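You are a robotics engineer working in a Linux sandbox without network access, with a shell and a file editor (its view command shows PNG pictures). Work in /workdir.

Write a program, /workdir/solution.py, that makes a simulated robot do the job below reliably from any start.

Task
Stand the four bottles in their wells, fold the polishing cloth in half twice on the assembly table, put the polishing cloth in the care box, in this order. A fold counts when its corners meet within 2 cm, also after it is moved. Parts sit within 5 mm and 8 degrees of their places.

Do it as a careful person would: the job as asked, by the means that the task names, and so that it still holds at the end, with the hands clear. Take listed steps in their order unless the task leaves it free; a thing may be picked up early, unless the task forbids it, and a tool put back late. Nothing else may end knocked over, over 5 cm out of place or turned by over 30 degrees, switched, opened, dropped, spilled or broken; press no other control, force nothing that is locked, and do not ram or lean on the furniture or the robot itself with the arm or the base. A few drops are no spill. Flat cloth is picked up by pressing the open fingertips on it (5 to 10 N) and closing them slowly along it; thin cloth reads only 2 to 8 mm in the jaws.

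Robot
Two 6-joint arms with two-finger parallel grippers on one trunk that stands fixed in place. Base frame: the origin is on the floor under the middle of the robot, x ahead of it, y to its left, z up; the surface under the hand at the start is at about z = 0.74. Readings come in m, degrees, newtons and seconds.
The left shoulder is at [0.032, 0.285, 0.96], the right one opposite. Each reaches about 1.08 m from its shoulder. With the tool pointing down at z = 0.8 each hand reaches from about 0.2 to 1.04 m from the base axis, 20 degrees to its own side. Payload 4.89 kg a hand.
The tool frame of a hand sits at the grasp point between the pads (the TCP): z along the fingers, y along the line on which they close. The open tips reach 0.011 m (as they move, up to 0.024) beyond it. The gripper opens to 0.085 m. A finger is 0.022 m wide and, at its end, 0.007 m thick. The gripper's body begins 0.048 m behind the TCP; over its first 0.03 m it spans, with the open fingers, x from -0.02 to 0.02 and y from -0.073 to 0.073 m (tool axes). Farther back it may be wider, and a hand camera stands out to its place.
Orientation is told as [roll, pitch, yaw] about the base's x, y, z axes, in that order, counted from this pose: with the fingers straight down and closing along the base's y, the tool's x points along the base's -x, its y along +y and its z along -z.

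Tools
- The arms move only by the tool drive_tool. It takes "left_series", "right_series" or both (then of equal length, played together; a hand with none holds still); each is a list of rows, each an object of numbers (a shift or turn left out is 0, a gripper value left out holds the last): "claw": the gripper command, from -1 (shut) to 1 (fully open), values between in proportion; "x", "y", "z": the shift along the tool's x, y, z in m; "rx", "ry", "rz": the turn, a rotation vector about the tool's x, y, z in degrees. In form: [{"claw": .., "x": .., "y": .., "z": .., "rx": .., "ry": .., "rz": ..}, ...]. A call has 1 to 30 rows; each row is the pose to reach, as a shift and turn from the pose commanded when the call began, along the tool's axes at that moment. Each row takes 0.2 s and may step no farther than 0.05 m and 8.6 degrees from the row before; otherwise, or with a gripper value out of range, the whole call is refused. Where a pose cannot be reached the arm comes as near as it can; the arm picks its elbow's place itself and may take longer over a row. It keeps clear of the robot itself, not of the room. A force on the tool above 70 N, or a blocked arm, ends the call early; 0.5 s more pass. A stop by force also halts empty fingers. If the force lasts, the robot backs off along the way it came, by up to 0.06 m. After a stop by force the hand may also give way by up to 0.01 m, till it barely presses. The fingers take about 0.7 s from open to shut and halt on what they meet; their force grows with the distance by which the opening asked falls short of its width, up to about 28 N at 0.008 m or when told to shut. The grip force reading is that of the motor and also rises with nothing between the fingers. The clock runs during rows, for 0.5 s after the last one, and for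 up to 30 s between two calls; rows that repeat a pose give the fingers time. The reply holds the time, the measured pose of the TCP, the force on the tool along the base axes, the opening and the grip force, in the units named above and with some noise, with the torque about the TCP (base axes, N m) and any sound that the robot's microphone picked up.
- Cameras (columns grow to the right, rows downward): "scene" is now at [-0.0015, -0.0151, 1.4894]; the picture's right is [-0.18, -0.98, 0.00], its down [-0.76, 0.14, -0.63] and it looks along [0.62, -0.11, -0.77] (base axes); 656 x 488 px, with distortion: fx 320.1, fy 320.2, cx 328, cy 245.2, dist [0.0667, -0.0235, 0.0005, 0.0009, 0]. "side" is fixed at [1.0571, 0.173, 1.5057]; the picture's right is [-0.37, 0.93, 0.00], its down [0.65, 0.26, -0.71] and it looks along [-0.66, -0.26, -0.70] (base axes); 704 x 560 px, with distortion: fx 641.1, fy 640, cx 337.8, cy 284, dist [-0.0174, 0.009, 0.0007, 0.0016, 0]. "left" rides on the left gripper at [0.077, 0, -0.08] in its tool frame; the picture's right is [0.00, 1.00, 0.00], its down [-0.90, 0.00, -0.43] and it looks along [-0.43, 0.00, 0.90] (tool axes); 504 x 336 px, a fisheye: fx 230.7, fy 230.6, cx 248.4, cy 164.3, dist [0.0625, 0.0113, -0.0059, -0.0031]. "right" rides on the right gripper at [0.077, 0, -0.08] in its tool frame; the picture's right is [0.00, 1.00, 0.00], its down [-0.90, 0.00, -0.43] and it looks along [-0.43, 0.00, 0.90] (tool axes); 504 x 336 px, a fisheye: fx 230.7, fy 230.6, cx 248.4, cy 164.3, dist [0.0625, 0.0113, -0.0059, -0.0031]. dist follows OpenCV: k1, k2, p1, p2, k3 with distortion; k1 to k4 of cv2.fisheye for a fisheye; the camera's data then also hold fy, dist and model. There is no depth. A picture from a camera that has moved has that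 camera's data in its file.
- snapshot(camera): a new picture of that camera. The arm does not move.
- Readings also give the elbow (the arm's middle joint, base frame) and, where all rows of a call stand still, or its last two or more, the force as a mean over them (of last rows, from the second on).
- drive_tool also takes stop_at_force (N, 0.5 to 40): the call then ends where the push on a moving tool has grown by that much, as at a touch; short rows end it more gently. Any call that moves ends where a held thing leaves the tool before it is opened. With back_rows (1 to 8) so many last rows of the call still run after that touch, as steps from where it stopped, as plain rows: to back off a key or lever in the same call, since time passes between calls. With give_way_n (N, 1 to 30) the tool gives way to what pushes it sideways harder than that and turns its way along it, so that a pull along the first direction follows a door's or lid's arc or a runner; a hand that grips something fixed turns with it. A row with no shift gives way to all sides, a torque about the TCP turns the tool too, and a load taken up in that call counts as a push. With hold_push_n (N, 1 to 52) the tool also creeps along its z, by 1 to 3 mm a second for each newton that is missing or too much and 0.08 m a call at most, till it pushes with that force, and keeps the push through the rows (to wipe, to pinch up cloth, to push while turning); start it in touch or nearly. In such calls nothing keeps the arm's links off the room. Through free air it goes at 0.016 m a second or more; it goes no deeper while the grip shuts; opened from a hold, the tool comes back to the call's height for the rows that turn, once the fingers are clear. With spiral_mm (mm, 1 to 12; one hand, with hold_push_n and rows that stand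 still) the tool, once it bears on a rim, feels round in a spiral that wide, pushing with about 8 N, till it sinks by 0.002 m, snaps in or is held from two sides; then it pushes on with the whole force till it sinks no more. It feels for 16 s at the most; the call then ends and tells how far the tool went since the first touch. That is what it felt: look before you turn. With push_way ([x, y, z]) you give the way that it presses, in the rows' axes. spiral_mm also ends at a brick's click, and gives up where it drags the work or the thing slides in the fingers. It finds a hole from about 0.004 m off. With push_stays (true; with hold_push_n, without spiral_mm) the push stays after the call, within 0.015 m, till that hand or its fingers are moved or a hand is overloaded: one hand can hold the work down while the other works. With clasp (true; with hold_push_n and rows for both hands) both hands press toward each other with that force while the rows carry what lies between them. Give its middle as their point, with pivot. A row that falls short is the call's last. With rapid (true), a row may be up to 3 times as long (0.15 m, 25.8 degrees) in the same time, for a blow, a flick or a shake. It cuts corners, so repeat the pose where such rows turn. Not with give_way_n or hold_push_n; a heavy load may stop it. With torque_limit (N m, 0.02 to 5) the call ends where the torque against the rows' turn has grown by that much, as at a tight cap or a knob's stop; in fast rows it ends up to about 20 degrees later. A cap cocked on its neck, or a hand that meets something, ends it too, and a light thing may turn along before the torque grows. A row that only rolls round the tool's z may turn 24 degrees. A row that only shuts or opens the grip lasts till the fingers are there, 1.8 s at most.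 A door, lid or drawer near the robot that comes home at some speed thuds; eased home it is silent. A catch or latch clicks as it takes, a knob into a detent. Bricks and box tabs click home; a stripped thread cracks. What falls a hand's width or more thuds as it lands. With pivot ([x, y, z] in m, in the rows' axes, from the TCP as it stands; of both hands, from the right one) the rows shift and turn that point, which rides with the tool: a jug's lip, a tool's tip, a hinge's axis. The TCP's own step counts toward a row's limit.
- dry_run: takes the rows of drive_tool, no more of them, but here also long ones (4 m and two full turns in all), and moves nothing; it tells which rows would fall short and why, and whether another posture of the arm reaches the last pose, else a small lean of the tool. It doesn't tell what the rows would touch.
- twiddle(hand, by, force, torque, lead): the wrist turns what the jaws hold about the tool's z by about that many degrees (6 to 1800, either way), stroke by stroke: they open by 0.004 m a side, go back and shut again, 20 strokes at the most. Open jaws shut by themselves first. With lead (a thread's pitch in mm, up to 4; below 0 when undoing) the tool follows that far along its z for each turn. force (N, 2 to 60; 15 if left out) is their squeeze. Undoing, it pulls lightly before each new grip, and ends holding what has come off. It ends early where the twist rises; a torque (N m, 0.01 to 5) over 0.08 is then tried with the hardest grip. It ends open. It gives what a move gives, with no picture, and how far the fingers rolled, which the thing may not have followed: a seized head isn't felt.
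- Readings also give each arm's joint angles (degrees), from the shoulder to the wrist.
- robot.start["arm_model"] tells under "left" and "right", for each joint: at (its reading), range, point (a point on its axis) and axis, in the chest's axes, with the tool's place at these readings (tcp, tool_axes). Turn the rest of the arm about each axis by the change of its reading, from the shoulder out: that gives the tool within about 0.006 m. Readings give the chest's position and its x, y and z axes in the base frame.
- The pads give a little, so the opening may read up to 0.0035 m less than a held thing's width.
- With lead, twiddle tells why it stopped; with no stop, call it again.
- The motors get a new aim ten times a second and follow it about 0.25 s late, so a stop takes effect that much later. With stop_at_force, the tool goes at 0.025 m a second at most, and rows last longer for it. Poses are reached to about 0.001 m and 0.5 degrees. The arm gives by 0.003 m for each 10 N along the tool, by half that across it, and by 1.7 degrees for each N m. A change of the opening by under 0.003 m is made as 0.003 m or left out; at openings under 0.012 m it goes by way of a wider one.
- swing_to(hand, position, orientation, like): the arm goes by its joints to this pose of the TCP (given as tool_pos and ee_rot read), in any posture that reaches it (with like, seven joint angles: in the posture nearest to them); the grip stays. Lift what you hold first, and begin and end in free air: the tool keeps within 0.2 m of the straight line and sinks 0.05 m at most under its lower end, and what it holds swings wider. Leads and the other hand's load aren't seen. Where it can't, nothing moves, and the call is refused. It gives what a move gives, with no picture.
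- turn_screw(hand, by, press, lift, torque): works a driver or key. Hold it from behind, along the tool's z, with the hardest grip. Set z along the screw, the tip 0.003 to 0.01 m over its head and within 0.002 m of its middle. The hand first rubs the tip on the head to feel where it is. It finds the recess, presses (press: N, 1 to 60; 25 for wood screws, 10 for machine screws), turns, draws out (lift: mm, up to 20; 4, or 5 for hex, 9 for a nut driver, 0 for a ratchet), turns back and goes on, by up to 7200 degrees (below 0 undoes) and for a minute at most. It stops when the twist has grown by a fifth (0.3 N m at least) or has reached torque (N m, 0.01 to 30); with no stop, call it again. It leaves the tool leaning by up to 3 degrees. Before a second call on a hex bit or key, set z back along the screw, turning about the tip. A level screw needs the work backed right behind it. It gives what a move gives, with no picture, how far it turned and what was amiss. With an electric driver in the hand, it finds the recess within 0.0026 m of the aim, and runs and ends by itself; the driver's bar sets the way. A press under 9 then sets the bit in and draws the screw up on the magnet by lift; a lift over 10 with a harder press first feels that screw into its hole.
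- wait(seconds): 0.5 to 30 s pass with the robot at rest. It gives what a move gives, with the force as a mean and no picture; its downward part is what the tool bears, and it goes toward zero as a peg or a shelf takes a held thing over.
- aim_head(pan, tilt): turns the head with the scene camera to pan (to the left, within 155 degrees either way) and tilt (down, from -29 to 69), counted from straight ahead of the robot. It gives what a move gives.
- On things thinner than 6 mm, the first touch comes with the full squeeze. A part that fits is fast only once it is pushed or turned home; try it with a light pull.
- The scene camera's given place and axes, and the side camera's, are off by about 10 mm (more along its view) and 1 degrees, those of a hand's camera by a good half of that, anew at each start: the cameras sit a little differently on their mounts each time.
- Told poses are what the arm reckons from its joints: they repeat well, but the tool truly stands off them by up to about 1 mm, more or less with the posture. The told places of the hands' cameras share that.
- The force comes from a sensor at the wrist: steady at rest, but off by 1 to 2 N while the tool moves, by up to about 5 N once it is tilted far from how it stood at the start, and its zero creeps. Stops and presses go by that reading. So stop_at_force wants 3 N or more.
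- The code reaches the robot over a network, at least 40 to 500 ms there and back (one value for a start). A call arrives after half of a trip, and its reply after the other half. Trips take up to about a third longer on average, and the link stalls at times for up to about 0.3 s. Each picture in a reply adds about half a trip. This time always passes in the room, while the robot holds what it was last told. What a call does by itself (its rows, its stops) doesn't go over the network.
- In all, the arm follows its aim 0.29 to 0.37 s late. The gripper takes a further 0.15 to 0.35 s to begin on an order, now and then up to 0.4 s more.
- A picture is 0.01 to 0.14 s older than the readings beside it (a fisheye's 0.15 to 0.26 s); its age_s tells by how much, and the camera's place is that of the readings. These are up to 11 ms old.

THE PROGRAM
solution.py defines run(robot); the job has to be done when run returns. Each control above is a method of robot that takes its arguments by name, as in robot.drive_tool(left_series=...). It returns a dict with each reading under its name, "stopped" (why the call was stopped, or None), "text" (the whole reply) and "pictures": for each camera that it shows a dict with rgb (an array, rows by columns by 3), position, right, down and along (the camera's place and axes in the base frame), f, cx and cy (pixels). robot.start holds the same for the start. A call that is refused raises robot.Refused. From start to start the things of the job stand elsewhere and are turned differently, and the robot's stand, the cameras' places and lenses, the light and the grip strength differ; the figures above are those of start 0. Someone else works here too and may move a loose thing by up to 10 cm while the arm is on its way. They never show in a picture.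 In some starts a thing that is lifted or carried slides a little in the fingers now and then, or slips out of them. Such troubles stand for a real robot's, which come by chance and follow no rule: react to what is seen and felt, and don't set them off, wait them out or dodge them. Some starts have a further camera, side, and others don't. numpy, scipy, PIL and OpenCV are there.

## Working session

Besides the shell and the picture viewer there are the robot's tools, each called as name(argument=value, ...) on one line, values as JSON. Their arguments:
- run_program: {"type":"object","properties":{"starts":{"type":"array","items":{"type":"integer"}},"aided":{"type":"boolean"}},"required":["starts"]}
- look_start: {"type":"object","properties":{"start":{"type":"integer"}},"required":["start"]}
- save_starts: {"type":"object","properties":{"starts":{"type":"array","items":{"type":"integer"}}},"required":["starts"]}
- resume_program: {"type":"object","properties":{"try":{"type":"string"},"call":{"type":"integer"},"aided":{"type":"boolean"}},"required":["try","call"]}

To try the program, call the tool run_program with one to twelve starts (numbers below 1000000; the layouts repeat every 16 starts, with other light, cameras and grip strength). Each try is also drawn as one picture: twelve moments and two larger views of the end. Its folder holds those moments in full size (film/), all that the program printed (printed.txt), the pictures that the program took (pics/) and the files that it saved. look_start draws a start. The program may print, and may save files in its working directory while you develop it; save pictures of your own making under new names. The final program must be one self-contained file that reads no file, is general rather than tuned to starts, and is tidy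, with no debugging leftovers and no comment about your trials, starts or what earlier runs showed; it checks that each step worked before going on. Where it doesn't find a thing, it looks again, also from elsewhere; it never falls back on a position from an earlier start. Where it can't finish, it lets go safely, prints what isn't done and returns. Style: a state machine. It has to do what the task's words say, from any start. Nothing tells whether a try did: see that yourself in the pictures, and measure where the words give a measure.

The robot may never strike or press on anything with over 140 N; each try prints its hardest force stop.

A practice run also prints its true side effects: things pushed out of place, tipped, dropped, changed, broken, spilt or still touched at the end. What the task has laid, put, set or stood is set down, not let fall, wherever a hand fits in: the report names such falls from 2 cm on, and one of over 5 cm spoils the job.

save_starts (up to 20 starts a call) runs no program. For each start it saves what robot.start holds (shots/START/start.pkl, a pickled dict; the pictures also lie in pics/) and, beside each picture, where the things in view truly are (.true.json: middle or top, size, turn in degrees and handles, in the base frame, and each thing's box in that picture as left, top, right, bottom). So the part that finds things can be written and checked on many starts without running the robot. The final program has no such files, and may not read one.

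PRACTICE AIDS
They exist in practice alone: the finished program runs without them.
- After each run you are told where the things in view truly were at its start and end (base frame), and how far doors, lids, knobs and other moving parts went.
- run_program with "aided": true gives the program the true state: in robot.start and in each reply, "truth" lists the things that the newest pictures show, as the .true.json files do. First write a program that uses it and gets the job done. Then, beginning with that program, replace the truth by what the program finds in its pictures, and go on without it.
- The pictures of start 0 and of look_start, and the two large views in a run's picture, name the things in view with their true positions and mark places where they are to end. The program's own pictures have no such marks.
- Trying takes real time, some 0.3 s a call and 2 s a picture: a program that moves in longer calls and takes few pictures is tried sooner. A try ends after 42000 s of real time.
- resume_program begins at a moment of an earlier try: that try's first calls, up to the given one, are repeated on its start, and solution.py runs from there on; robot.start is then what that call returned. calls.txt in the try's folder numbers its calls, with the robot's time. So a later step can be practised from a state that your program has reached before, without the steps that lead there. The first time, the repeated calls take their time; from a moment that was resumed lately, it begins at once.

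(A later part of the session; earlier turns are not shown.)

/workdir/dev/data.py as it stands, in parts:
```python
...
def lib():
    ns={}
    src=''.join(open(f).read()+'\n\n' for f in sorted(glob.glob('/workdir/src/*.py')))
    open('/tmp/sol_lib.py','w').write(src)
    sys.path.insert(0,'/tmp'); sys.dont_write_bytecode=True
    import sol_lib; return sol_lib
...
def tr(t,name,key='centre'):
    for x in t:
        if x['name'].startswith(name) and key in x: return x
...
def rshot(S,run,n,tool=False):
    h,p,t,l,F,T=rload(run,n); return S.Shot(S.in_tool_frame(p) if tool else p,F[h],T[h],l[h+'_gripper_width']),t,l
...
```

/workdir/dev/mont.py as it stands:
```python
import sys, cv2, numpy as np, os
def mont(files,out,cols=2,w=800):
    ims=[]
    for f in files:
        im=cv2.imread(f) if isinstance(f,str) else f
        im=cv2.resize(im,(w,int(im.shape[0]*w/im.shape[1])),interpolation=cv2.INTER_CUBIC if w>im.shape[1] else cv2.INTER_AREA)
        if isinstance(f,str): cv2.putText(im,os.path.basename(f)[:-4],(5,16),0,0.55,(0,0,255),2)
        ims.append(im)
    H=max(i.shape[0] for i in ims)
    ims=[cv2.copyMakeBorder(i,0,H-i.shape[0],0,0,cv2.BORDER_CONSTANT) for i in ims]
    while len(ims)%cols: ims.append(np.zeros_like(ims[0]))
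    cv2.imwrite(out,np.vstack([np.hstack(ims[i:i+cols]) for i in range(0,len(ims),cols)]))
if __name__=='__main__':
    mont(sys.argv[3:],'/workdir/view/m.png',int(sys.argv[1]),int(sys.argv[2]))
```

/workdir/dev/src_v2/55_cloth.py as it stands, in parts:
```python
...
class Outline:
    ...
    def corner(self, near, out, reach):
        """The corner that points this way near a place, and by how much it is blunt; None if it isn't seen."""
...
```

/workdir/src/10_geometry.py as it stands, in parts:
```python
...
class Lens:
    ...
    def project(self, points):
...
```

```bash
cd /workdir; cut -c1-250 runs/051_start33/printed.txt
```

```text
[    0 real, t   0.0, call 0, pic 0] calibrate 
[   43 real, t   8.6, call 4, pic 2] survey 
   box [ 0.7354 -0.487   0.    ] -0.1 | cleaner [ 0.7126 -0.3245  0.8125] t0 m0.80 | sealer [ 0.5237 -0.1662  0.7581] t90 m0.84 | polish [ 0.6167 -0.2588  0.7977] t0 m0.67 | filler [ 0.7369 -0.2106  0.7542] t90 m0.87
[   73 real, t  14.4, call 10, pic 5] choose_bottle 
    cleaner slant 0 merit 0.041 w 0.072 [ 0.7126 -0.3245  0.8365] [ 0.  0. 60.]
[   78 real, t  14.4, call 10, pic 5] take_bottle cleaner
      play {'stop_at_force': 5} r(713 -325 96)F(0.2 -0.3 0.4)w72.2 
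    hold pic 7 found-planned [-2.2  0.   2.2] 0.0 deg m0.74  w 0.0484 ('err', array([-0.5, -2.6, -1.5]), 0, 0.1)
[  146 real, t  36.9, call 17, pic 7] insert_bottle cleaner
    hold pic 8 found-planned [-2.1  0.   2.2] 0.0 deg m1.00  w 0.0484 ('err', array([-0.1, -1.9, -0.8]), 0, 0.2)
      play {'stop_at_force': 5} r(736 -464 100)F(0.0 -0.5 -1.1)w48.4 stopped in row 9 (right hand): the force on the tool changed by as muc
[  206 real, t  48.8, call 25, pic 9] check_well 
     m0.90
[  208 real, t  48.8, call 26, pic 10] choose_bottle cleaner
    polish slant 0 merit 0.041 w 0.056 [ 0.6167 -0.2588  0.8087] [ 0.  0. 60.]
[  211 real, t  48.8, call 26, pic 10] take_bottle polish
      play {'stop_at_force': 5} r(617 -258 70)F(0.6 -0.4 0.5)w56.9 
    hold pic 12 found-planned [-1.4  0.   4.2] 0.3 deg m0.69  w 0.0331 ('err', array([ 0.4, -0.6, -0.1]), 0, 0.4)
[  265 real, t  63.1, call 33, pic 12] insert_bottle polish
    hold pic 13 found-planned [-0.7  0.   2.3] 1.0 deg m0.85  w 0.0331 ('err', array([ 0.3, -0.7,  0. ]), 0, 0.1)
      play {'stop_at_force': 5} r(736 -522 74)F(0.2 -0.3 1.6)w33.1 stopped in row 9 (right hand): the force on the tool changed by as muc
[  352 real, t  80.5, call 41, pic 14] check_well 
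     m0.77
[  355 real, t  80.5, call 42, pic 15] choose_bottle polish
    sealer slant 50 merit 0.040 w 0.063 [ 0.5238 -0.1583  0.7675] [ 0. 40. 89.]
[  357 real, t  80.5, call 42, pic 15] take_bottle sealer
      play {'stop_at_force': 5} r(524 -160 28)F(-0.7 0.8 0.1)w63.2 
    hold pic 17 found-planned [-0.9  0.   1.8] 0.0 deg m0.93  w 0.0402 ('err', array([ 0.4, -1.9, -2.5]), 90, 89.9)
[  460 real, t  95.3, call 49, pic 17] set_bottle_down sealer
    hold pic 18 found-planned [-0.6  0.  -0. ] 0.0 deg m0.87  w 0.0402 ('err', array([ 1. ,  1.3, -1.3]), 0, 0.2)
      play {'stop_at_force': 3} r(521 -159 61)F(-0.1 -0.4 1.1)w40.2 stopped in row 5 (right hand): the force on the tool changed by as muc
[  519 real, t 106.9, call 55, pic 18] choose_bottle sealer
    sealer slant 0 merit 0.041 w 0.063 [ 0.525 -0.15   0.811] [ 0. -0. 75.]
[  520 real, t 106.9, call 55, pic 18] take_bottle sealer
      play {'stop_at_force': 5} r(523 -154 72)F(0.2 -0.8 0.2)w63.2 
    hold pic 20 found-planned [-3.6  0.   5. ] 0.0 deg m0.64 ADOPTED w 0.0402 ('err', array([ 0.8,  0.1, -4.2]), 0, 0.1)
[  587 real, t 120.8, call 62, pic 20] insert_bottle sealer
    hold pic 21 found-planned [-3.7  0.   5. ] 0.0 deg m0.67  w 0.0402 ('err', array([ 0.2,  0.4, -4.2]), 0, 0.1)
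      play {'stop_at_force': 5} r(736 -408 113)F(0.7 -0.4 -1.5)w40.2 stopped in row 6 (right hand): the force on the tool changed by as muc
      play {'stop_at_force': 5} r(735 -408 87)F(-0.1 -0.2 2.9)w40.2 
[  717 real, t 140.1, call 73, pic 22] check_well 
     m0.77
[  720 real, t 140.1, call 74, pic 23] choose_bottle sealer
    filler slant 50 merit 0.041 w 0.050 [ 0.7374 -0.1985  0.7685] [ 0. 40. 88.]
[  721 real, t 140.1, call 74, pic 23] take_bottle filler
      play {'stop_at_force': 5} r(738 -199 29)F(-0.9 1.3 0.0)w49.9 
    hold pic 25 found-planned [-1.5 -0.  -0.8] 0.0 deg m0.91  w 0.0285 ('err', array([ 0. , -3.3,  0. ]), 90, 90.2)
[  791 real, t 152.6, call 81, pic 25] set_bottle_down filler
    hold pic 26 found-planned [-1.8 -0.  -0.6] 0.0 deg m1.00  w 0.0285 ('err', array([-0.2, -0.9, -2. ]), 0, 0.4)
      play {'stop_at_force': 3} r(737 -157 51)F(-2.2 -0.1 2.0)w28.5 stopped in row 5 (right hand): the force on the tool changed by as muc
[  858 real, t 165.3, call 87, pic 26] choose_bottle filler
    filler slant 0 merit 0.041 w 0.050 [ 0.75  -0.15   0.798] [ 0. -0. 75.]
[  858 real, t 165.3, call 87, pic 26] take_bottle filler
      play {'stop_at_force': 5} r(750 -152 58)F(0.7 -0.4 0.7)w50.3 
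    hold pic 28 found-planned [-0.1  0.  -2.4] 2.6 deg m1.00  w 0.0289 ('err', array([-0., -2.,  0.]), 0, 0.1)
[  919 real, t 177.5, call 94, pic 28] insert_bottle filler
    hold pic 29 found-planned [ 0.3  0.  -2.6] 2.5 deg m0.92  w 0.0289 ('err', array([ 0.1, -2.6, -0.3]), 0, 0.2)
      play {'stop_at_force': 5} r(736 -574 74)F(0.2 -0.6 0.9)w28.9 stopped in row 9 (right hand): the force on the tool changed by as muc
[ 1005 real, t 191.9, call 102, pic 30] check_well 
     m0.68
[ 1007 real, t 191.9, call 103, pic 31] choose_bottle filler
[ 1007 real, t 191.9, call 103, pic 31] find_cloth 
[ 1025 real, t 195.8, call 106, pic 33] inspect_cloth 
    seen None area 0.0175 CLOTH (620 21 4) (581 -77 2) (466 12 4) (667 -101 11) open 0.21 top 0.821
[ 1045 real, t 199.9, call 109, pic 35] spread_cloth 
      play {} l(475 -2 35)F(-0.6 0.1 0.1)w46.4 r(650 -95 37)F(0.4 0.0 0.3)w46.4 
      play {} l(476 -3 21)F(-2.5 1.7 7.3)w46.4 r(649 -95 21)F(-0.4 -0.2 0.7)w46.4 
      play {} l(476 -3 21)F(-2.5 1.0 5.0)w46.4 r(649 -95 21)F(-0.5 -0.3 4.0)w46.4 
      play {} l(475 -3 24)F(-2.7 0.9 8.5)w3.5 r(649 -95 24)F(-2.3 -0.9 9.1)w2.7 
    pinch call 116 pic 37 l(475 -3 24)F(-2.7 0.9 8.5)w3.5 r(649 -95 24)F(-2.3 -0.9 9.1)w2.7 CLOTH (620 21 3) (581 -77 2) (466 15 6) (667 -100 11) open 0.19 top 0.822
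    carry call 117 pic 37 l(426 41 349)F(-0.2 -0.3 -0.7)w3.1 r(424 -153 348)F(0.2 0.2 0.0)w2.7 CLOTH (390 -196 69) (407 71 80) (425 61 331) (423 -172 335) open 0.16 top 1.110
      play {'stop_at_force': 3} l(426 70 349)F(-0.6 -1.1 -0.5)w3.5 r(424 -181 349)F(0.1 0.6 -0.4)w2.7 stopped in row 8 (right hand): the force on the tool changed by as muc
    carry call 119 pic 37 l(780 70 32)F(-1.1 -1.2 0.4)w3.1 r(779 -180 32)F(-0.5 0.0 0.1)w2.7 CLOTH (518 -228 3) (512 94 3) (780 90 15) (779 -199 18) open 0.80 top 0.798
    release call 121 pic 37  CLOTH (518 -228 3) (510 93 3) (822 108 3) (828 -210 3) open 1.00 top 0.748
[ 1311 real, t 223.4, call 121, pic 37] inspect_cloth 
    seen ('(520 -226) (830 -210) (825 109) (511 91)', array([310., 319., 314., 317.])) area 0.0981 CLOTH (518 -228 3) (510 93 3) (822 108 3) (828 -210 3) open 1.00 top 0.748
[ 1323 real, t 226.2, call 124, pic 39] first_fold 
      play {} l(817 64 37)F(-0.7 0.0 0.1)w36.3 r(821 -166 37)F(0.6 -0.4 -0.6)w36.3 
      play {} l(817 64 25)F(-1.6 0.2 5.7)w36.3 r(822 -166 24)F(-0.4 -0.2 7.0)w36.3 
      play {} l(816 64 27)F(-2.8 -0.8 7.1)w2.7 r(822 -165 26)F(-1.6 -0.1 7.1)w4.3 
    pinch call 130 pic 41 l(816 64 27)F(-2.8 -0.8 7.1)w2.7 r(822 -165 26)F(-1.6 -0.1 7.1)w4.3 CLOTH (529 -229 3) (518 90 3) (821 109 18) (834 -200 9) open 0.96 top 0.760
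    carry call 131 pic 41 l(681 59 141)F(0.1 -0.5 -0.2)w2.7 r(684 -168 140)F(1.0 0.8 -0.7)w4.3 CLOTH (529 -229 3) (518 90 3) (692 103 130) (697 -202 122) open 0.59 top 0.873
    carry call 134 pic 43 l(563 54 57)F(-0.3 -0.8 0.1)w2.7 r(567 -173 57)F(0.3 0.8 -0.7)w4.3 CLOTH (529 -229 3) (518 90 3) (560 100 49) (579 -208 38) open 0.50 top 0.790
    carry call 135 pic 43 l(554 53 32)F(0.7 -1.5 3.7)w2.7 r(557 -174 31)F(1.9 0.1 2.5)w4.3 CLOTH (529 -230 3) (524 89 3) (541 95 26) (570 -209 16) open 0.50 top 0.767
  ==  c2-c1 [ 9. 13.  5.] c3-c0 [-5. 14. 11.] max 16 CLOTH (527 -229 3) (522 89 3) (531 102 8) (522 -215 14) open 0.53 top 0.761
    lower [array([518.,  92.]), array([ 531., -230.])]
[ 1600 real, t 245.9, call 137, pic 43] inspect_cloth 
    seen ('(528 -228) (682 -213) (686 106) (529 103)', array([155., 319., 157., 331.])) area 0.0515 CLOTH (527 -229 3) (522 89 3) (531 102 8) (522 -215 14) open 0.53 top 0.761
[ 1614 real, t 247.8, call 140, pic 45] second_fold 
      play {} r(585 -204 37)F(0.1 -0.3 0.1)w48.4 
      play {} r(585 -204 24)F(-2.2 -1.3 9.3)w49.1 
      play {} r(585 -204 24)F(-1.4 0.0 6.4)w48.8 
      play {} r(586 -204 28)F(0.5 -0.7 10.5)w7.4 
    pinch call 147 pic 46 r(586 -204 28)F(0.5 -0.7 10.5)w7.4 CLOTH (546 -235 20) (519 71 3) (528 83 8) (532 -216 41) open 0.49 top 0.781
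    carry call 148 pic 46 r(588 -76 141)F(-0.1 0.1 -0.6)w6.6 CLOTH (543 -104 128) (519 71 3) (527 83 8) (527 -60 155) open 0.32 top 0.895
    carry call 150 pic 47 r(590 21 68)F(0.5 -0.7 0.0)w6.6 CLOTH (544 -5 51) (519 71 3) (528 83 8) (528 36 81) open 0.27 top 0.821
    carry call 151 pic 47 r(590 31 43)F(-0.1 -0.5 4.5)w6.6 CLOTH (535 19 24) (519 71 3) (528 83 8) (534 58 57) open 0.27 top 0.798
  ==  c0-c1 [13. 12. 22.] c3-c1 [13. 22. 11.] c2-c1 [ 8. 12.  5.] max 26 CLOTH (534 90 25) (521 78 3) (529 90 8) (534 100 14) open 0.28 top 0.785
    lower [array([528.,  86.])]
[ 1892 real, t 273.6, call 153, pic 47] inspect_cloth 
    seen ('(514 -58) (678 -68) (684 87) (531 97)', array([164., 156., 154., 156.])) area 0.0256 CLOTH (534 90 25) (521 78 3) (529 90 8) (534 100 14) open 0.28 top 0.785
[ 1909 real, t 277.8, call 156, pic 49] check_box 
[ 1941 real, t 285.9, call 159, pic 50] stow_cloth 
      play {} r(597 -57 39)F(0.4 -0.6 0.4)w53.8 
      play {} r(598 -56 26)F(-0.7 -0.9 6.8)w54.2 
      play {} r(598 -55 31)F(1.0 2.3 13.2)w16.8 
    pinch call 164 pic 51 r(598 -55 31)F(1.0 2.3 13.2)w16.8 CLOTH (535 75 27) (522 65 3) (530 77 8) (535 86 14) open 0.26 top 0.785
    carry call 165 pic 51 r(588 -517 83)F(-0.3 0.5 -0.3)w9.0 CLOTH (503 -415 41) (501 -425 19) (509 -416 25) (510 -402 31) open 0.22 top 0.835
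    carry call 166 pic 51 r(588 -524 64)F(0.3 0.0 1.0)w9.0 CLOTH (503 -415 40) (501 -425 19) (509 -416 25) (510 -403 31) open 0.23 top 0.817
  ==  c0-c1 [ 1. 10. 21.] c3-c1 [ 9. 23. 12.] c2-c1 [8. 9. 6.] max 25 CLOTH (502 -415 40) (501 -425 19) (509 -416 25) (510 -402 31) open 0.27 top 0.797
[ 2207 real, t 307.0, call 168, pic 51] square_cloth 
    rect [163. 171.] area 0.0258 outside -0.0279 True
  == box c0-c1 [ 1. 10. 21.] c3-c1 [ 9. 23. 12.] c2-c1 [8. 9. 6.] max 25 CLOTH (502 -415 40) (501 -425 19) (509 -416 25) (510 -402 31) open 0.27 top 0.797
[ 2273 real, t 316.1, call 173, pic 52] check_result 
    rect [166. 165.] area 0.0261 outside -0.0009 True
  == box c0-c1 [ 3. 10. 24.] c3-c1 [12. 14. 12.] c2-c1 [8. 8. 6.] max 18 CLOTH (504 -380 43) (501 -390 19) (509 -382 25) (513 -376 31) open 0.27 top 0.796
[ 2284 real, t 318.4, call 175, pic 53] finish 
[ 2284 real, t 318.4, call 175, pic 53] free_hands 
Done.
```

View /workdir/runs/051_start33/film.png

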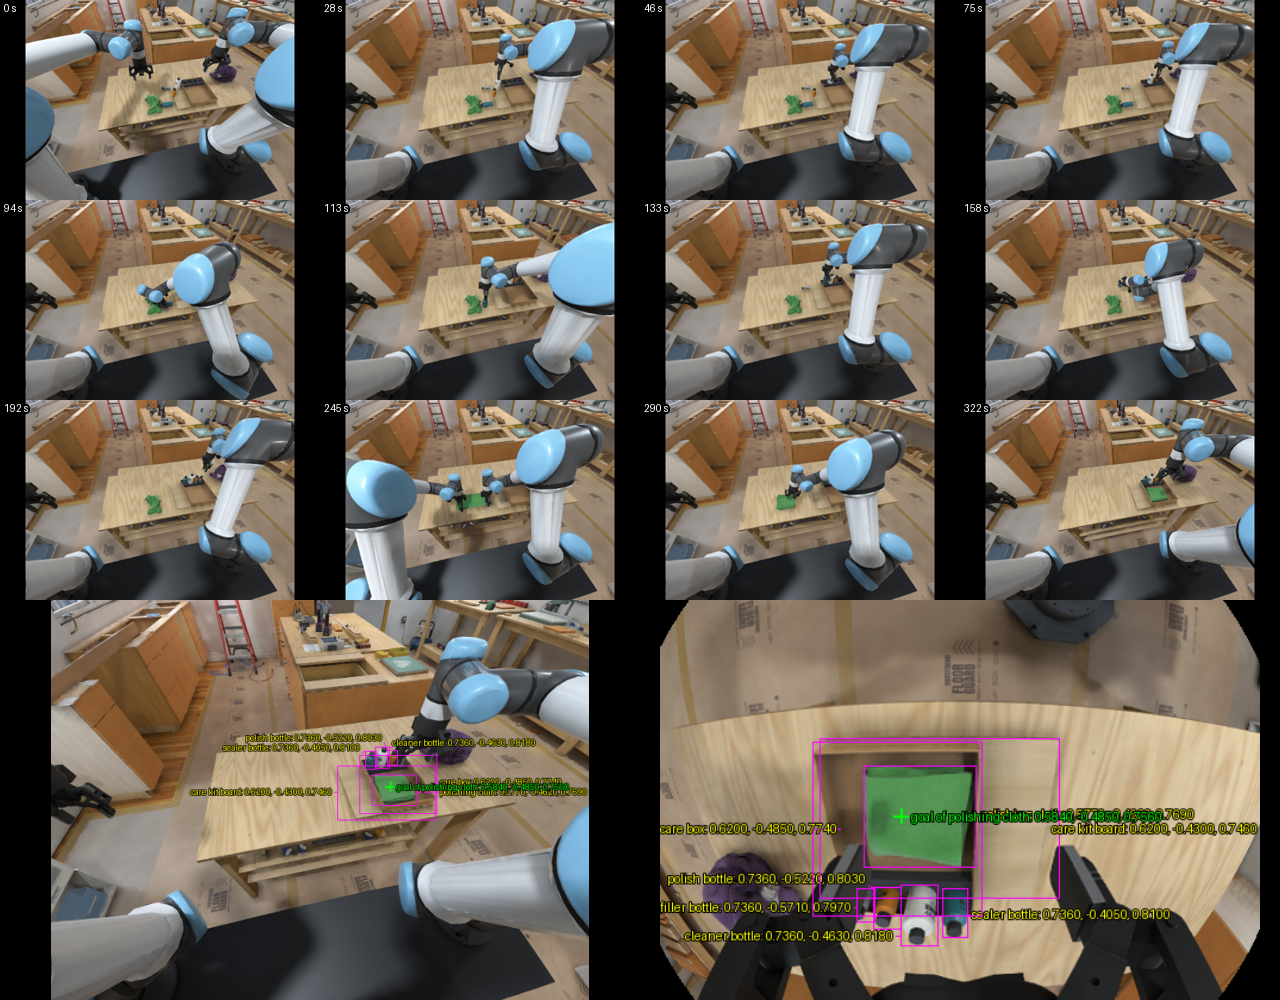

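```bash
cd /workdir; for r in $(ls runs | sed -n '/^03[0-9]/p;/^040/p'); do echo "#### $r $(grep -m1 QUEUE runs/$r/printed.txt)"; grep -E "==|pinch call|carry call|lower|seen" runs/$r/printed.txt | cut -c1-215 | head -24; done | head -190
```

```text
#### 030_start0 QUEUE e7a.q 12:09:26
  == before c1-c0 [-2.  6. 26.] c2-c0 [-1. -7. 11.] c3-c0 [3. 0. 6.] max 13
#### 031_start0 QUEUE e7b.q 12:14:20
  == before c1-c0 [-2.  6. 26.] c2-c0 [-1. -7. 11.] c3-c0 [3. 0. 6.] max 13
  == in old axes c1-c0 [ -3. -24.  24.] c2-c0 [ -0. -35.   0.] c3-c0 [  7. -20.   0.]
  == stow c1-c0 [ -2. -24.  24.] c2-c0 [  2. -35.   0.] c3-c0 [  8. -20.   0.] max 35
#### 032_start0 QUEUE e8a.q 12:23:21
  == before c1-c0 [-2.  6. 26.] c2-c0 [-1. -7. 11.] c3-c0 [3. 0. 6.] max 13
  == in old axes c1-c0 [10.  0. 23.] c2-c0 [ 20. -25.   6.] c3-c0 [ 13. -17.   3.]
  == stow c1-c0 [-1. 10. 23.] c2-c0 [24. 21.  6.] c3-c0 [16. 14.  3.] max 32
#### 033_start0 QUEUE e8b.q 12:35:35
  == before c1-c0 [-2.  6. 26.] c2-c0 [-1. -7. 11.] c3-c0 [3. 0. 6.] max 13
  == in old axes c1-c0 [ -7. -47.  11.] c2-c0 [ -2. -58.   0.] c3-c0 [  4. -20.   0.]
  == stow c1-c0 [ -4. -47.  11.] c2-c0 [  1. -58.   0.] c3-c0 [  5. -20.   0.] max 58
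#### 034_start0 QUEUE e9a.q 12:52:01
  lowers [array([457., 267.]), array([458., -55.])]
  == fold c3-c0 [ 1. 15. 12.] c2-c1 [10. 13.  4.] max 16
  lowers [array([467., 264.])]
  == fold c0-c1 [10. 20. 23.] c3-c1 [12. 25. 10.] c2-c1 [ 9. 13.  5.] max 28
  == before c0-c1 [10. 20. 23.] c3-c1 [12. 25. 10.] c2-c1 [ 9. 13.  5.] max 28
  == stow c0-c1 [ 2.  8. 21.] c3-c1 [11. 19. 12.] c2-c1 [8. 7. 6.] max 22
#### 035_start0 QUEUE e10a.q 13:19:43
  == before c0-c1 [ 2.  8. 21.] c3-c1 [11. 19. 12.] c2-c1 [8. 7. 6.] max 22
  == pressed c0-c1 [ 5.  8. 24.] c3-c1 [12. 18. 16.] c2-c1 [8. 7. 7.] max 22
  == slid c0-c1 [ 4.  8. 23.] c3-c1 [12. 19. 16.] c2-c1 [8. 7. 7.] max 22
  == slid c0-c1 [ 1. 14. 26.] c3-c1 [10. 18. 18.] c2-c1 [ 1. 14.  7.] max 21
  == up c0-c1 [ 1. 14. 26.] c3-c1 [10. 18. 17.] c2-c1 [ 2. 14.  5.] max 21
  == end c0-c1 [ 1. 14. 26.] c3-c1 [10. 18. 17.] c2-c1 [ 2. 14.  5.] max 21
#### 036_start0 QUEUE e10b.q 13:25:14
  == before c0-c1 [ 2.  8. 21.] c3-c1 [11. 19. 12.] c2-c1 [8. 7. 6.] max 22
  == slid c0-c1 [ 4.  8. 23.] c3-c1 [12. 18. 16.] c2-c1 [8. 7. 7.] max 22
  == slid c0-c1 [ 1.  8. 23.] c3-c1 [ 1. 18. 17.] c2-c1 [1. 7. 7.] max 18
  == slid c0-c1 [-1. 10. 23.] c3-c1 [ 5. 19. 17.] c2-c1 [3. 8. 7.] max 20
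  == slid c0-c1 [ 0.  8. 27.] c3-c1 [ 9. 10. 20.] c2-c1 [5. 7. 6.] max 13
  == slid c0-c1 [ 1.  1. 36.] c3-c1 [11.  4. 28.] c2-c1 [4. 4. 7.] max 12
  == up c0-c1 [ 2.  2. 40.] c3-c1 [12.  4. 32.] c2-c1 [4. 4. 7.] max 13
#### 037_start0 QUEUE f1a.q 13:49:53
    seen ('(451 -54) (758 -42) (759 275) (446 260)', array([308., 317., 313., 315.])) area 0.0965 errors [] stowed False CLOTH (448 -60 3) (443 263 3) (756 272 3) (756 -44 3) open 0.99 top 0.748
    pinch call 13 pic 6 l(751 230 26)F(-0.8 1.1 8.5)w2.9 r(750 2 26)F(-2.3 1.1 6.8)w4.4 CLOTH (457 -55 3) (455 265 3) (758 273 15) (761 -32 14) open 0.96 top 0.766
    carry call 14 pic 6 l(617 224 141)F(0.4 0.3 -1.0)w2.9 r(618 -1 142)F(0.1 0.5 0.1)w4.4 CLOTH (456 -55 3) (455 265 3) (625 267 130) (620 -37 128) open 0.59 top 0.876
    carry call 17 pic 8 l(504 225 56)F(1.6 -0.1 -0.1)w2.9 r(503 -4 57)F(0.2 1.2 0.1)w4.4 CLOTH (456 -55 3) (455 265 3) (498 270 47) (514 -38 44) open 0.52 top 0.795
    carry call 18 pic 8 l(495 224 31)F(1.4 -1.4 4.8)w2.9 r(495 -4 32)F(0.9 1.1 2.9)w4.4 CLOTH (456 -55 3) (448 258 3) (478 261 31) (506 -38 20) open 0.52 top 0.771
  ==  c2-c1 [5. 1. 6.] c3-c0 [ 5.  7. 11.] max 9 CLOTH (455 -56 3) (445 259 3) (450 260 9) (460 -49 14) open 0.52 top 0.758
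    lower [array([456., 267.]), array([457., -55.])]
    seen ('(457 -52) (615 -42) (606 280) (447 264)', array([159., 322., 160., 317.])) area 0.0506 errors [] stowed False CLOTH (455 -56 3) (445 259 3) (450 260 9) (460 -49 14) open 0.52 top 0.758
#### 038_start0 QUEUE f1b.q 13:55:30
    seen ('(451 -54) (758 -44) (759 276) (446 260)', array([307., 321., 314., 314.])) area 0.0969 errors [] stowed False CLOTH (448 -60 3) (443 263 3) (756 272 3) (756 -44 3) open 0.99 top 0.748
    pinch call 13 pic 6 l(749 229 26)F(-2.2 0.3 9.1)w3.2 r(750 2 26)F(-1.8 1.3 6.9)w4.4 CLOTH (458 -56 3) (454 264 3) (751 275 19) (763 -29 18) open 0.95 top 0.766
    carry call 14 pic 6 l(616 222 140)F(1.4 0.3 -1.0)w2.9 r(619 -1 141)F(0.3 0.6 -0.4)w4.4 CLOTH (457 -57 3) (454 264 3) (629 267 130) (621 -35 129) open 0.60 top 0.873
    carry call 17 pic 8 l(504 224 56)F(0.4 -1.8 0.1)w2.9 r(506 -5 58)F(-0.1 2.1 0.0)w4.4 CLOTH (457 -57 3) (454 264 3) (496 270 49) (503 -38 45) open 0.52 top 0.789
    carry call 18 pic 8 l(496 224 31)F(1.6 -2.1 5.7)w2.9 r(498 -5 32)F(0.7 2.2 3.2)w4.4 CLOTH (456 -56 3) (449 259 3) (484 267 30) (494 -38 19) open 0.51 top 0.770
  ==  c2-c1 [4. 5. 6.] c3-c0 [ 3. 11.  8.] max 11 CLOTH (456 -58 3) (446 259 3) (450 264 9) (459 -47 11) open 0.52 top 0.762
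    lower [array([456., 266.]), array([459., -56.])]
    seen ('(458 -53) (617 -42) (608 280) (450 268)', array([159., 322., 159., 321.])) area 0.0506 errors [] stowed False CLOTH (456 -58 3) (446 259 3) (450 264 9) (459 -47 11) open 0.52 top 0.762
#### 039_start0 QUEUE f2a.q 14:07:29
    seen ('(451 -54) (758 -43) (759 276) (446 260)', array([308., 319., 314., 315.])) area 0.0967 errors [] stowed False CLOTH (448 -60 3) (443 263 3) (756 272 3) (756 -44 3) open 0.99 top 0.748
    pinch call 13 pic 6 l(750 229 26)F(-2.0 -0.1 8.6)w3.2 r(750 2 26)F(-2.1 1.6 7.3)w4.4 CLOTH (457 -56 3) (454 265 3) (753 274 18) (756 -34 12) open 0.95 top 0.765
    carry call 14 pic 6 l(614 224 141)F(0.2 0.1 -1.0)w2.9 r(617 -0 141)F(-0.1 0.7 -0.1)w4.4 CLOTH (456 -56 3) (454 265 3) (626 268 131) (612 -37 129) open 0.59 top 0.875
    carry call 17 pic 8 l(501 226 57)F(0.1 -2.4 -0.4)w2.9 r(501 -4 57)F(-0.1 2.7 -0.1)w4.4 CLOTH (456 -56 3) (454 265 3) (494 271 49) (508 -39 41) open 0.52 top 0.793
    carry call 18 pic 8 l(491 226 31)F(1.8 -2.0 6.5)w2.9 r(493 -3 32)F(0.2 2.6 3.5)w4.4 CLOTH (456 -56 3) (451 256 3) (467 261 25) (500 -40 18) open 0.52 top 0.770
  ==  c2-c1 [6. 9. 5.] c3-c0 [ 3. 12. 13.] max 12 CLOTH (453 -55 3) (450 257 3) (456 266 8) (456 -43 16) open 0.52 top 0.760
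    lower [array([455., 267.]), array([457., -56.])]
    seen ('(456 -48) (615 -43) (612 279) (452 270)', array([159., 322., 160., 318.])) area 0.0500 errors [] stowed False CLOTH (453 -55 3) (450 257 3) (456 266 8) (456 -43 16) open 0.52 top 0.760
    pinch call 29 pic 11 r(513 -31 27)F(-0.5 3.7 10.8)w15.2 CLOTH (469 -59 25) (448 246 3) (454 254 8) (464 -42 38) open 0.50 top 0.778
    carry call 30 pic 11 r(512 99 142)F(0.0 0.1 -0.9)w7.2 CLOTH (473 70 137) (448 244 3) (454 252 8) (462 116 155) open 0.32 top 0.895
    carry call 32 pic 12 r(511 196 68)F(-0.3 0.4 -0.5)w7.2 CLOTH (470 168 59) (448 244 3) (454 252 8) (459 209 80) open 0.27 top 0.820
    carry call 33 pic 12 r(511 205 42)F(0.0 -0.3 3.4)w7.6 CLOTH (469 178 33) (448 244 3) (455 252 8) (461 222 57) open 0.27 top 0.799
  ==  c0-c1 [ 9.  8. 19.] c3-c1 [10. 16. 11.] c2-c1 [7. 9. 5.] max 19 CLOTH (458 253 22) (449 245 3) (456 254 8) (459 261 14) open 0.27 top 0.784
    lower [array([451., 255.])]
    seen ('(452 98) (614 103) (611 263) (453 261)', array([162., 160., 157., 163.])) area 0.0257 errors [] stowed False CLOTH (458 253 22) (449 245 3) (456 254 8) (459 261 14) open 0.27 top 0.784
    pinch call 46 pic 16 r(535 113 32)F(1.1 -1.1 15.6)w13.1 CLOTH (459 240 23) (450 233 3) (457 241 8) (459 248 15) open 0.25 top 0.783
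    carry call 47 pic 16 r(535 -372 83)F(-0.4 0.7 -0.7)w10.1 CLOTH (444 -270 37) (449 -258 19) (454 -258 25) (454 -257 31) open 0.22 top 0.830
    carry call 48 pic 16 r(534 -372 66)F(-0.4 0.7 -0.3)w9.7 CLOTH (444 -270 37) (449 -259 19) (454 -258 25) (455 -258 31) open 0.23 top 0.815
  ==  c0-c1 [ -5. -12.  18.] c3-c1 [ 6.  1. 12.] c2-c1 [5. 0. 6.] max 17 CLOTH (444 -271 37) (449 -259 19) (454 -259 25) (455 -258 31) open 0.27 top 0.795
    seen ('(451 -418) (613 -405) (608 -244) (439 -266)', array([162., 160., 170., 152.])) area 0.0257 errors [] stowed True CLOTH (444 -271 37) (449 -259 19) (454 -259 25) (455 -258 31) open 0.27 top 0.795
#### 040_start0 QUEUE f2b.q 14:25:46
    seen ('(451 -54) (758 -43) (759 276) (446 260)', array([308., 319., 314., 315.])) area 0.0967 errors [] stowed False CLOTH (448 -60 3) (443 263 3) (756 272 3) (756 -44 3) open 0.99 top 0.748
    pinch call 13 pic 6 l(749 230 26)F(-1.8 0.1 8.5)w4.4 r(749 2 26)F(-2.2 0.3 7.3)w4.4 CLOTH (454 -51 3) (462 269 3) (754 254 25) (762 -34 10) open 0.96 top 0.765
    carry call 14 pic 6 l(614 224 140)F(1.2 -0.1 -1.1)w4.4 r(617 -1 141)F(0.0 0.3 0.0)w4.4 CLOTH (454 -51 3) (462 269 3) (614 250 139) (631 -36 124) open 0.58 top 0.879
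    carry call 17 pic 8 l(508 230 56)F(0.4 -0.2 -0.3)w4.4 r(499 0 57)F(-0.1 0.7 0.0)w4.4 CLOTH (454 -51 3) (462 269 3) (508 255 54) (512 -35 39) open 0.52 top 0.794
    carry call 18 pic 8 l(499 230 31)F(0.1 -0.5 3.9)w4.4 r(490 1 32)F(1.3 0.2 3.4)w4.4 CLOTH (454 -52 3) (461 269 3) (499 255 31) (503 -35 16) open 0.51 top 0.771
  ==  c2-c1 [-1. -1.  6.] c3-c0 [ 1. 10. 10.] max 10 CLOTH (453 -52 3) (461 270 3) (460 269 9) (454 -42 13) open 0.52 top 0.759
    lower [array([463., 271.]), array([456., -51.])]
    seen ('(454 -47) (612 -41) (622 277) (462 275)', array([158., 319., 160., 322.])) area 0.0514 errors [] stowed False CLOTH (453 -52 3) (461 270 3) (460 269 9) (454 -42 13) open 0.52 top 0.759
    pinch call 29 pic 11 r(514 -29 28)F(-0.7 0.8 11.5)w8.7 CLOTH (470 -58 21) (457 250 3) (456 250 9) (466 -41 41) open 0.50 top 0.781
    carry call 30 pic 11 r(517 98 142)F(-0.2 0.2 -0.2)w7.2 CLOTH (473 66 132) (457 250 3) (456 250 9) (460 110 155) open 0.32 top 0.895
    carry call 32 pic 12 r(515 194 68)F(0.0 0.5 -0.5)w7.2 CLOTH (471 164 56) (457 250 3) (456 250 9) (458 205 81) open 0.27 top 0.821
    carry call 33 pic 12 r(516 202 42)F(-0.4 -0.1 3.2)w7.6 CLOTH (471 173 29) (457 250 3) (456 249 9) (465 226 59) open 0.27 top 0.799
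  ==  c0-c1 [-6. -4. 23.] c3-c1 [ 3. 12. 14.] c2-c1 [-1.  0.  6.] max 18 CLOTH (450 246 26) (456 250 3) (455 250 9) (459 262 17) open 0.28 top 0.778
    lower [array([457., 255.])]
    seen ('(449 101) (613 104) (617 262) (457 260)', array([164., 158., 160., 160.])) area 0.0265 errors [] stowed False CLOTH (450 246 26) (456 250 3) (455 250 9) (459 262 17) open 0.28 top 0.778
    pinch call 46 pic 16 r(531 114 31)F(0.4 3.7 11.8)w13.7 CLOTH (454 233 28) (460 237 3) (459 238 9) (463 249 17) open 0.24 top 0.785
    carry call 47 pic 16 r(535 -372 84)F(-0.2 0.8 -0.3)w11.6 CLOTH (442 -275 38) (453 -264 19) (452 -266 25) (456 -258 34) open 0.23 top 0.827
    carry call 48 pic 16 r(535 -372 66)F(-0.4 0.4 -0.2)w11.2 CLOTH (442 -275 38) (453 -265 19) (452 -266 25) (456 -258 34) open 0.24 top 0.814
  ==  c0-c1 [-11. -10.  19.] c3-c1 [ 4.  7. 15.] c2-c1 [-1. -1.  6.] max 23 CLOTH (442 -275 38) (453 -265 19) (452 -266 25) (457 -258 34) open 0.27 top 0.794
    seen ('(455 -422) (616 -405) (610 -251) (439 -278)', array([162., 154., 173., 144.])) area 0.0265 errors [] stowed True CLOTH (442 -275 38) (453 -265 19) (452 -266 25) (457 -258 34) open 0.27 top 0.794
```

```bash
cd /workdir; cat dev/vc.py dev/vw.py dev/data.py; python3 dev/vc.py 2 051_start33:44 051_start33:45 051_start33:46 051_start33:47 051_start33:48 051_start33:49
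```

```text
import sys; sys.path.insert(0,'/workdir/dev')
from data import *
S=lib(); ims=[]
for a in sys.argv[2:]:
    run,n=a.split(':'); run=glob.glob(f'/workdir/runs/{run}*')[0].split('/')[-1]
    sh,t,l=rshot(S,run,int(n)); c=tr(t,'polishing cloth'); C=np.array(c['own_corners'])
    z=C[:,2].mean(); g=S.Grid((np.array(c['centre'])+C.mean(0))/2,0.135,0.0005)
    im=S.sample(sh.rgb,sh.lens.project(g.points(z))); im=np.clip(im*1.5,0,255).astype(np.uint8)[...,::-1].copy()
    for i,p in enumerate(C):
        q=sh.lens.on_level(sh.lens.project(p),z); u=tuple(int(round(v)) for v in g.uv(q)); cv2.circle(im,u,2,(0,0,255),-1)
    im=im[::-1,::-1].copy(); cv2.putText(im,a,(10,30),0,0.8,(0,255,255),2); ims.append(im)
show(ims,int(sys.argv[1]),541)
import sys; sys.path.insert(0,'/workdir/dev')
from data import *
S=lib()
run=sys.argv[1]; ims=[]
for n in map(int,sys.argv[3:]):
    sh,t,l=rshot(S,run,n); k=2
    im=cv2.resize((np.clip(sh.rgb*1.15,0,255)).astype(np.uint8)[...,::-1],None,fx=k,fy=k,interpolation=cv2.INTER_CUBIC)
    c=tr(t or [],'polishing cloth')
    if c:
        for i,p in enumerate(c['own_corners']):
            u=tuple(int(round(v)) for v in (sh.lens.project(np.array(p))+0.5)*k-0.5); cv2.circle(im,u,2,(0,0,255),-1); cv2.putText(im,str(i),(u[0]+4,u[1]-4),0,0.5,(0,0,255))
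    cv2.putText(im,str(n),(10,30),0,1,(0,255,255),2)
    ims.append(im[:560,100:-100])
show(ims,int(sys.argv[2]),1860//int(sys.argv[2]) if int(sys.argv[2])>2 else 808)
import pickle,glob,sys,os,numpy as np,cv2
sys.path.insert(0,'/workdir/dev')
from mont import mont
np.set_printoptions(precision=4,suppress=True,linewidth=220)
def lib():
    ns={}
    src=''.join(open(f).read()+'\n\n' for f in sorted(glob.glob('/workdir/src/*.py')))
    open('/tmp/sol_lib.py','w').write(src)
    sys.path.insert(0,'/tmp'); sys.dont_write_bytecode=True
    import sol_lib; return sol_lib
STARTS=[17,20,21,22,23,26,27,28,29,30,31]
def load(s,n): return pickle.load(open(f'/workdir/runs/013_start{s}/{n}.pkl','rb'))
def tr(t,name,key='centre'):
    for x in t:
        if x['name'].startswith(name) and key in x: return x
def show(ims,cols=2,w=800): mont(ims,'/workdir/view/m.png',cols,w)
def fixes(S):
    f='/tmp/fixes.pkl'
    if not os.path.exists(f): pickle.dump({(s,h):S.calibrate_mount(load(s,'a_'+h)[0]) for s in STARTS+[19] for h in('left','right')},open(f,'wb'))
    return pickle.load(open(f,'rb'))
def shot(S,F,s,n,cache={}):
    h=n.split('_')[1]; p,t,l=load(s,n)
    if (s,h) not in cache: cache[s,h]=S.wood_tint(load(s,'a_'+h)[0])
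    return S.Shot(p,F[s,h],cache[s,h],l[h+'_gripper_width'])
def alltruth(s):
    T={}
    for n in('a_scene','a_left','a_right'):
        for x in load(s,n)[1]: T[x['name']+('_top' if 'top' in x else '')]=x
    return T
def rload(run,n):
    f=glob.glob(f'/workdir/runs/{run}/p{n:03d}_*.pkl')[0]; return (f.split('_')[-1][:-4],)+pickle.load(open(f,'rb'))
def rshot(S,run,n,tool=False):
    h,p,t,l,F,T=rload(run,n); return S.Shot(S.in_tool_frame(p) if tool else p,F[h],T[h],l[h+'_gripper_width']),t,l
def overlay(S,sh,bottles=(),k=3,mask=True):
    im=sh.rgb.astype(np.uint8)[...,::-1].copy()
    if mask: im[sh.known<0.5,0]=np.minimum(im[sh.known<0.5,0].astype(int)+50,255)
    im=cv2.resize(im,None,fx=k,fy=k,interpolation=cv2.INTER_CUBIC)
    for b in bottles:
        P,N=S.contour(b,sh.lens.place)
        for u in (sh.lens.project(b.foot+P)+0.5)*k-0.5: cv2.circle(im,tuple(int(round(v)) for v in u),2,(0,0,255),-1)
    return im
```

View /workdir/view/m.png

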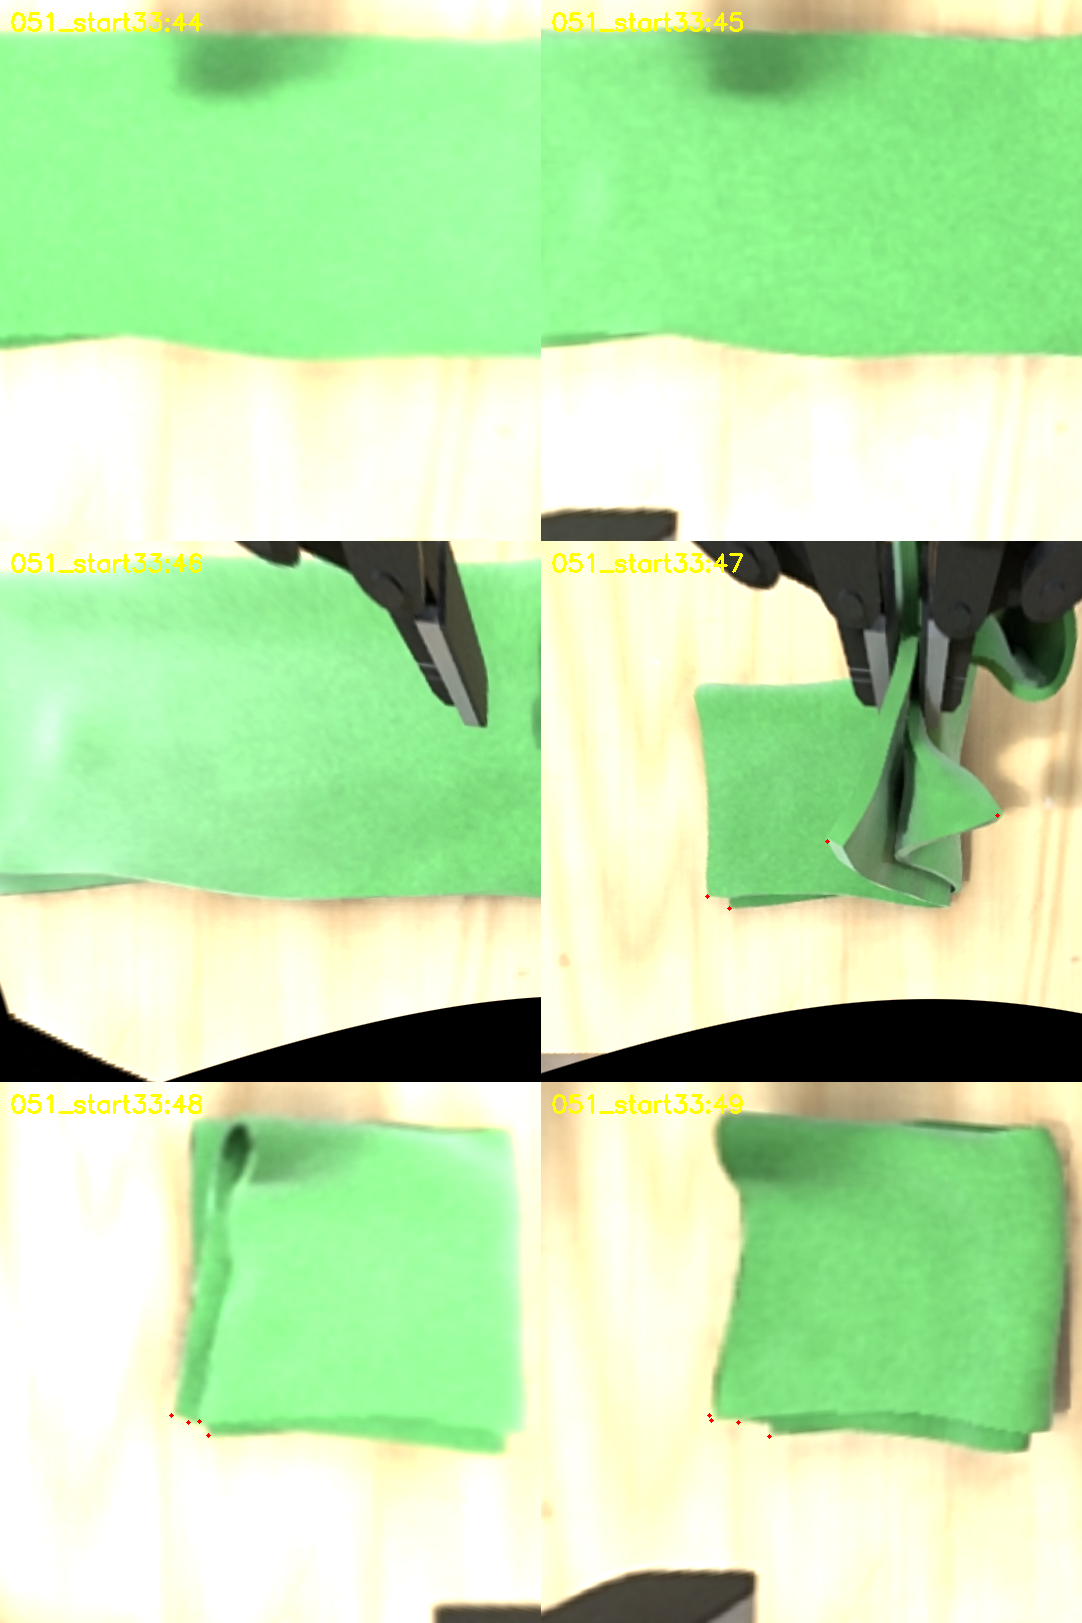

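```bash
cd /workdir; cat > dev/vz.py <<'EOF'
# zoom on true corners: vz.py COLS run:pic:corner[:halfpx] ...
import sys; sys.path.insert(0,'/workdir/dev')
from data import *
S=lib(); ims=[]
for a in sys.argv[2:]:
    run,n,k,*h=a.split(':'); h=int(h[0]) if h else 45; run=glob.glob(f'/workdir/runs/{run}*')[0].split('/')[-1]
    sh,t,l=rshot(S,run,int(n)); c=tr(t,'polishing cloth'); C=np.array(c['own_corners'])
    u0=np.round(sh.lens.project(C[int(k)])); K=440/(2*h)
    M=np.array([[K,0,220-K*u0[0]],[0,K,220-K*u0[1]]])
    im=cv2.warpAffine(sh.rgb,M,(440,440),flags=cv2.INTER_CUBIC); g=np.percentile(im[...,1],97)
    im=np.clip(im*250/g,0,255).astype(np.uint8)[...,::-1].copy()
    for i,p in enumerate(C):
        u=tuple(int(round(v)) for v in M@np.r_[sh.lens.project(p),1]); cv2.circle(im,u,1,(0,0,255),-1); cv2.putText(im,str(i),(u[0]+3,u[1]-3),0,0.4,(0,0,255))
    cv2.putText(im,a+' d%.0f'%(1000*np.linalg.norm(C[int(k)]-sh.lens.place)),(5,18),0,0.55,(255,0,0),2); ims.append(im)
mont(ims,'/workdir/view/z.png',int(sys.argv[1]),440)
EOF
python3 dev/vz.py 3 051:44:1:30 051:45:0:30 051:46:0:70 051:47:1:40 051:48:0:30 051:51:0:50
```

```text
(no output)
```

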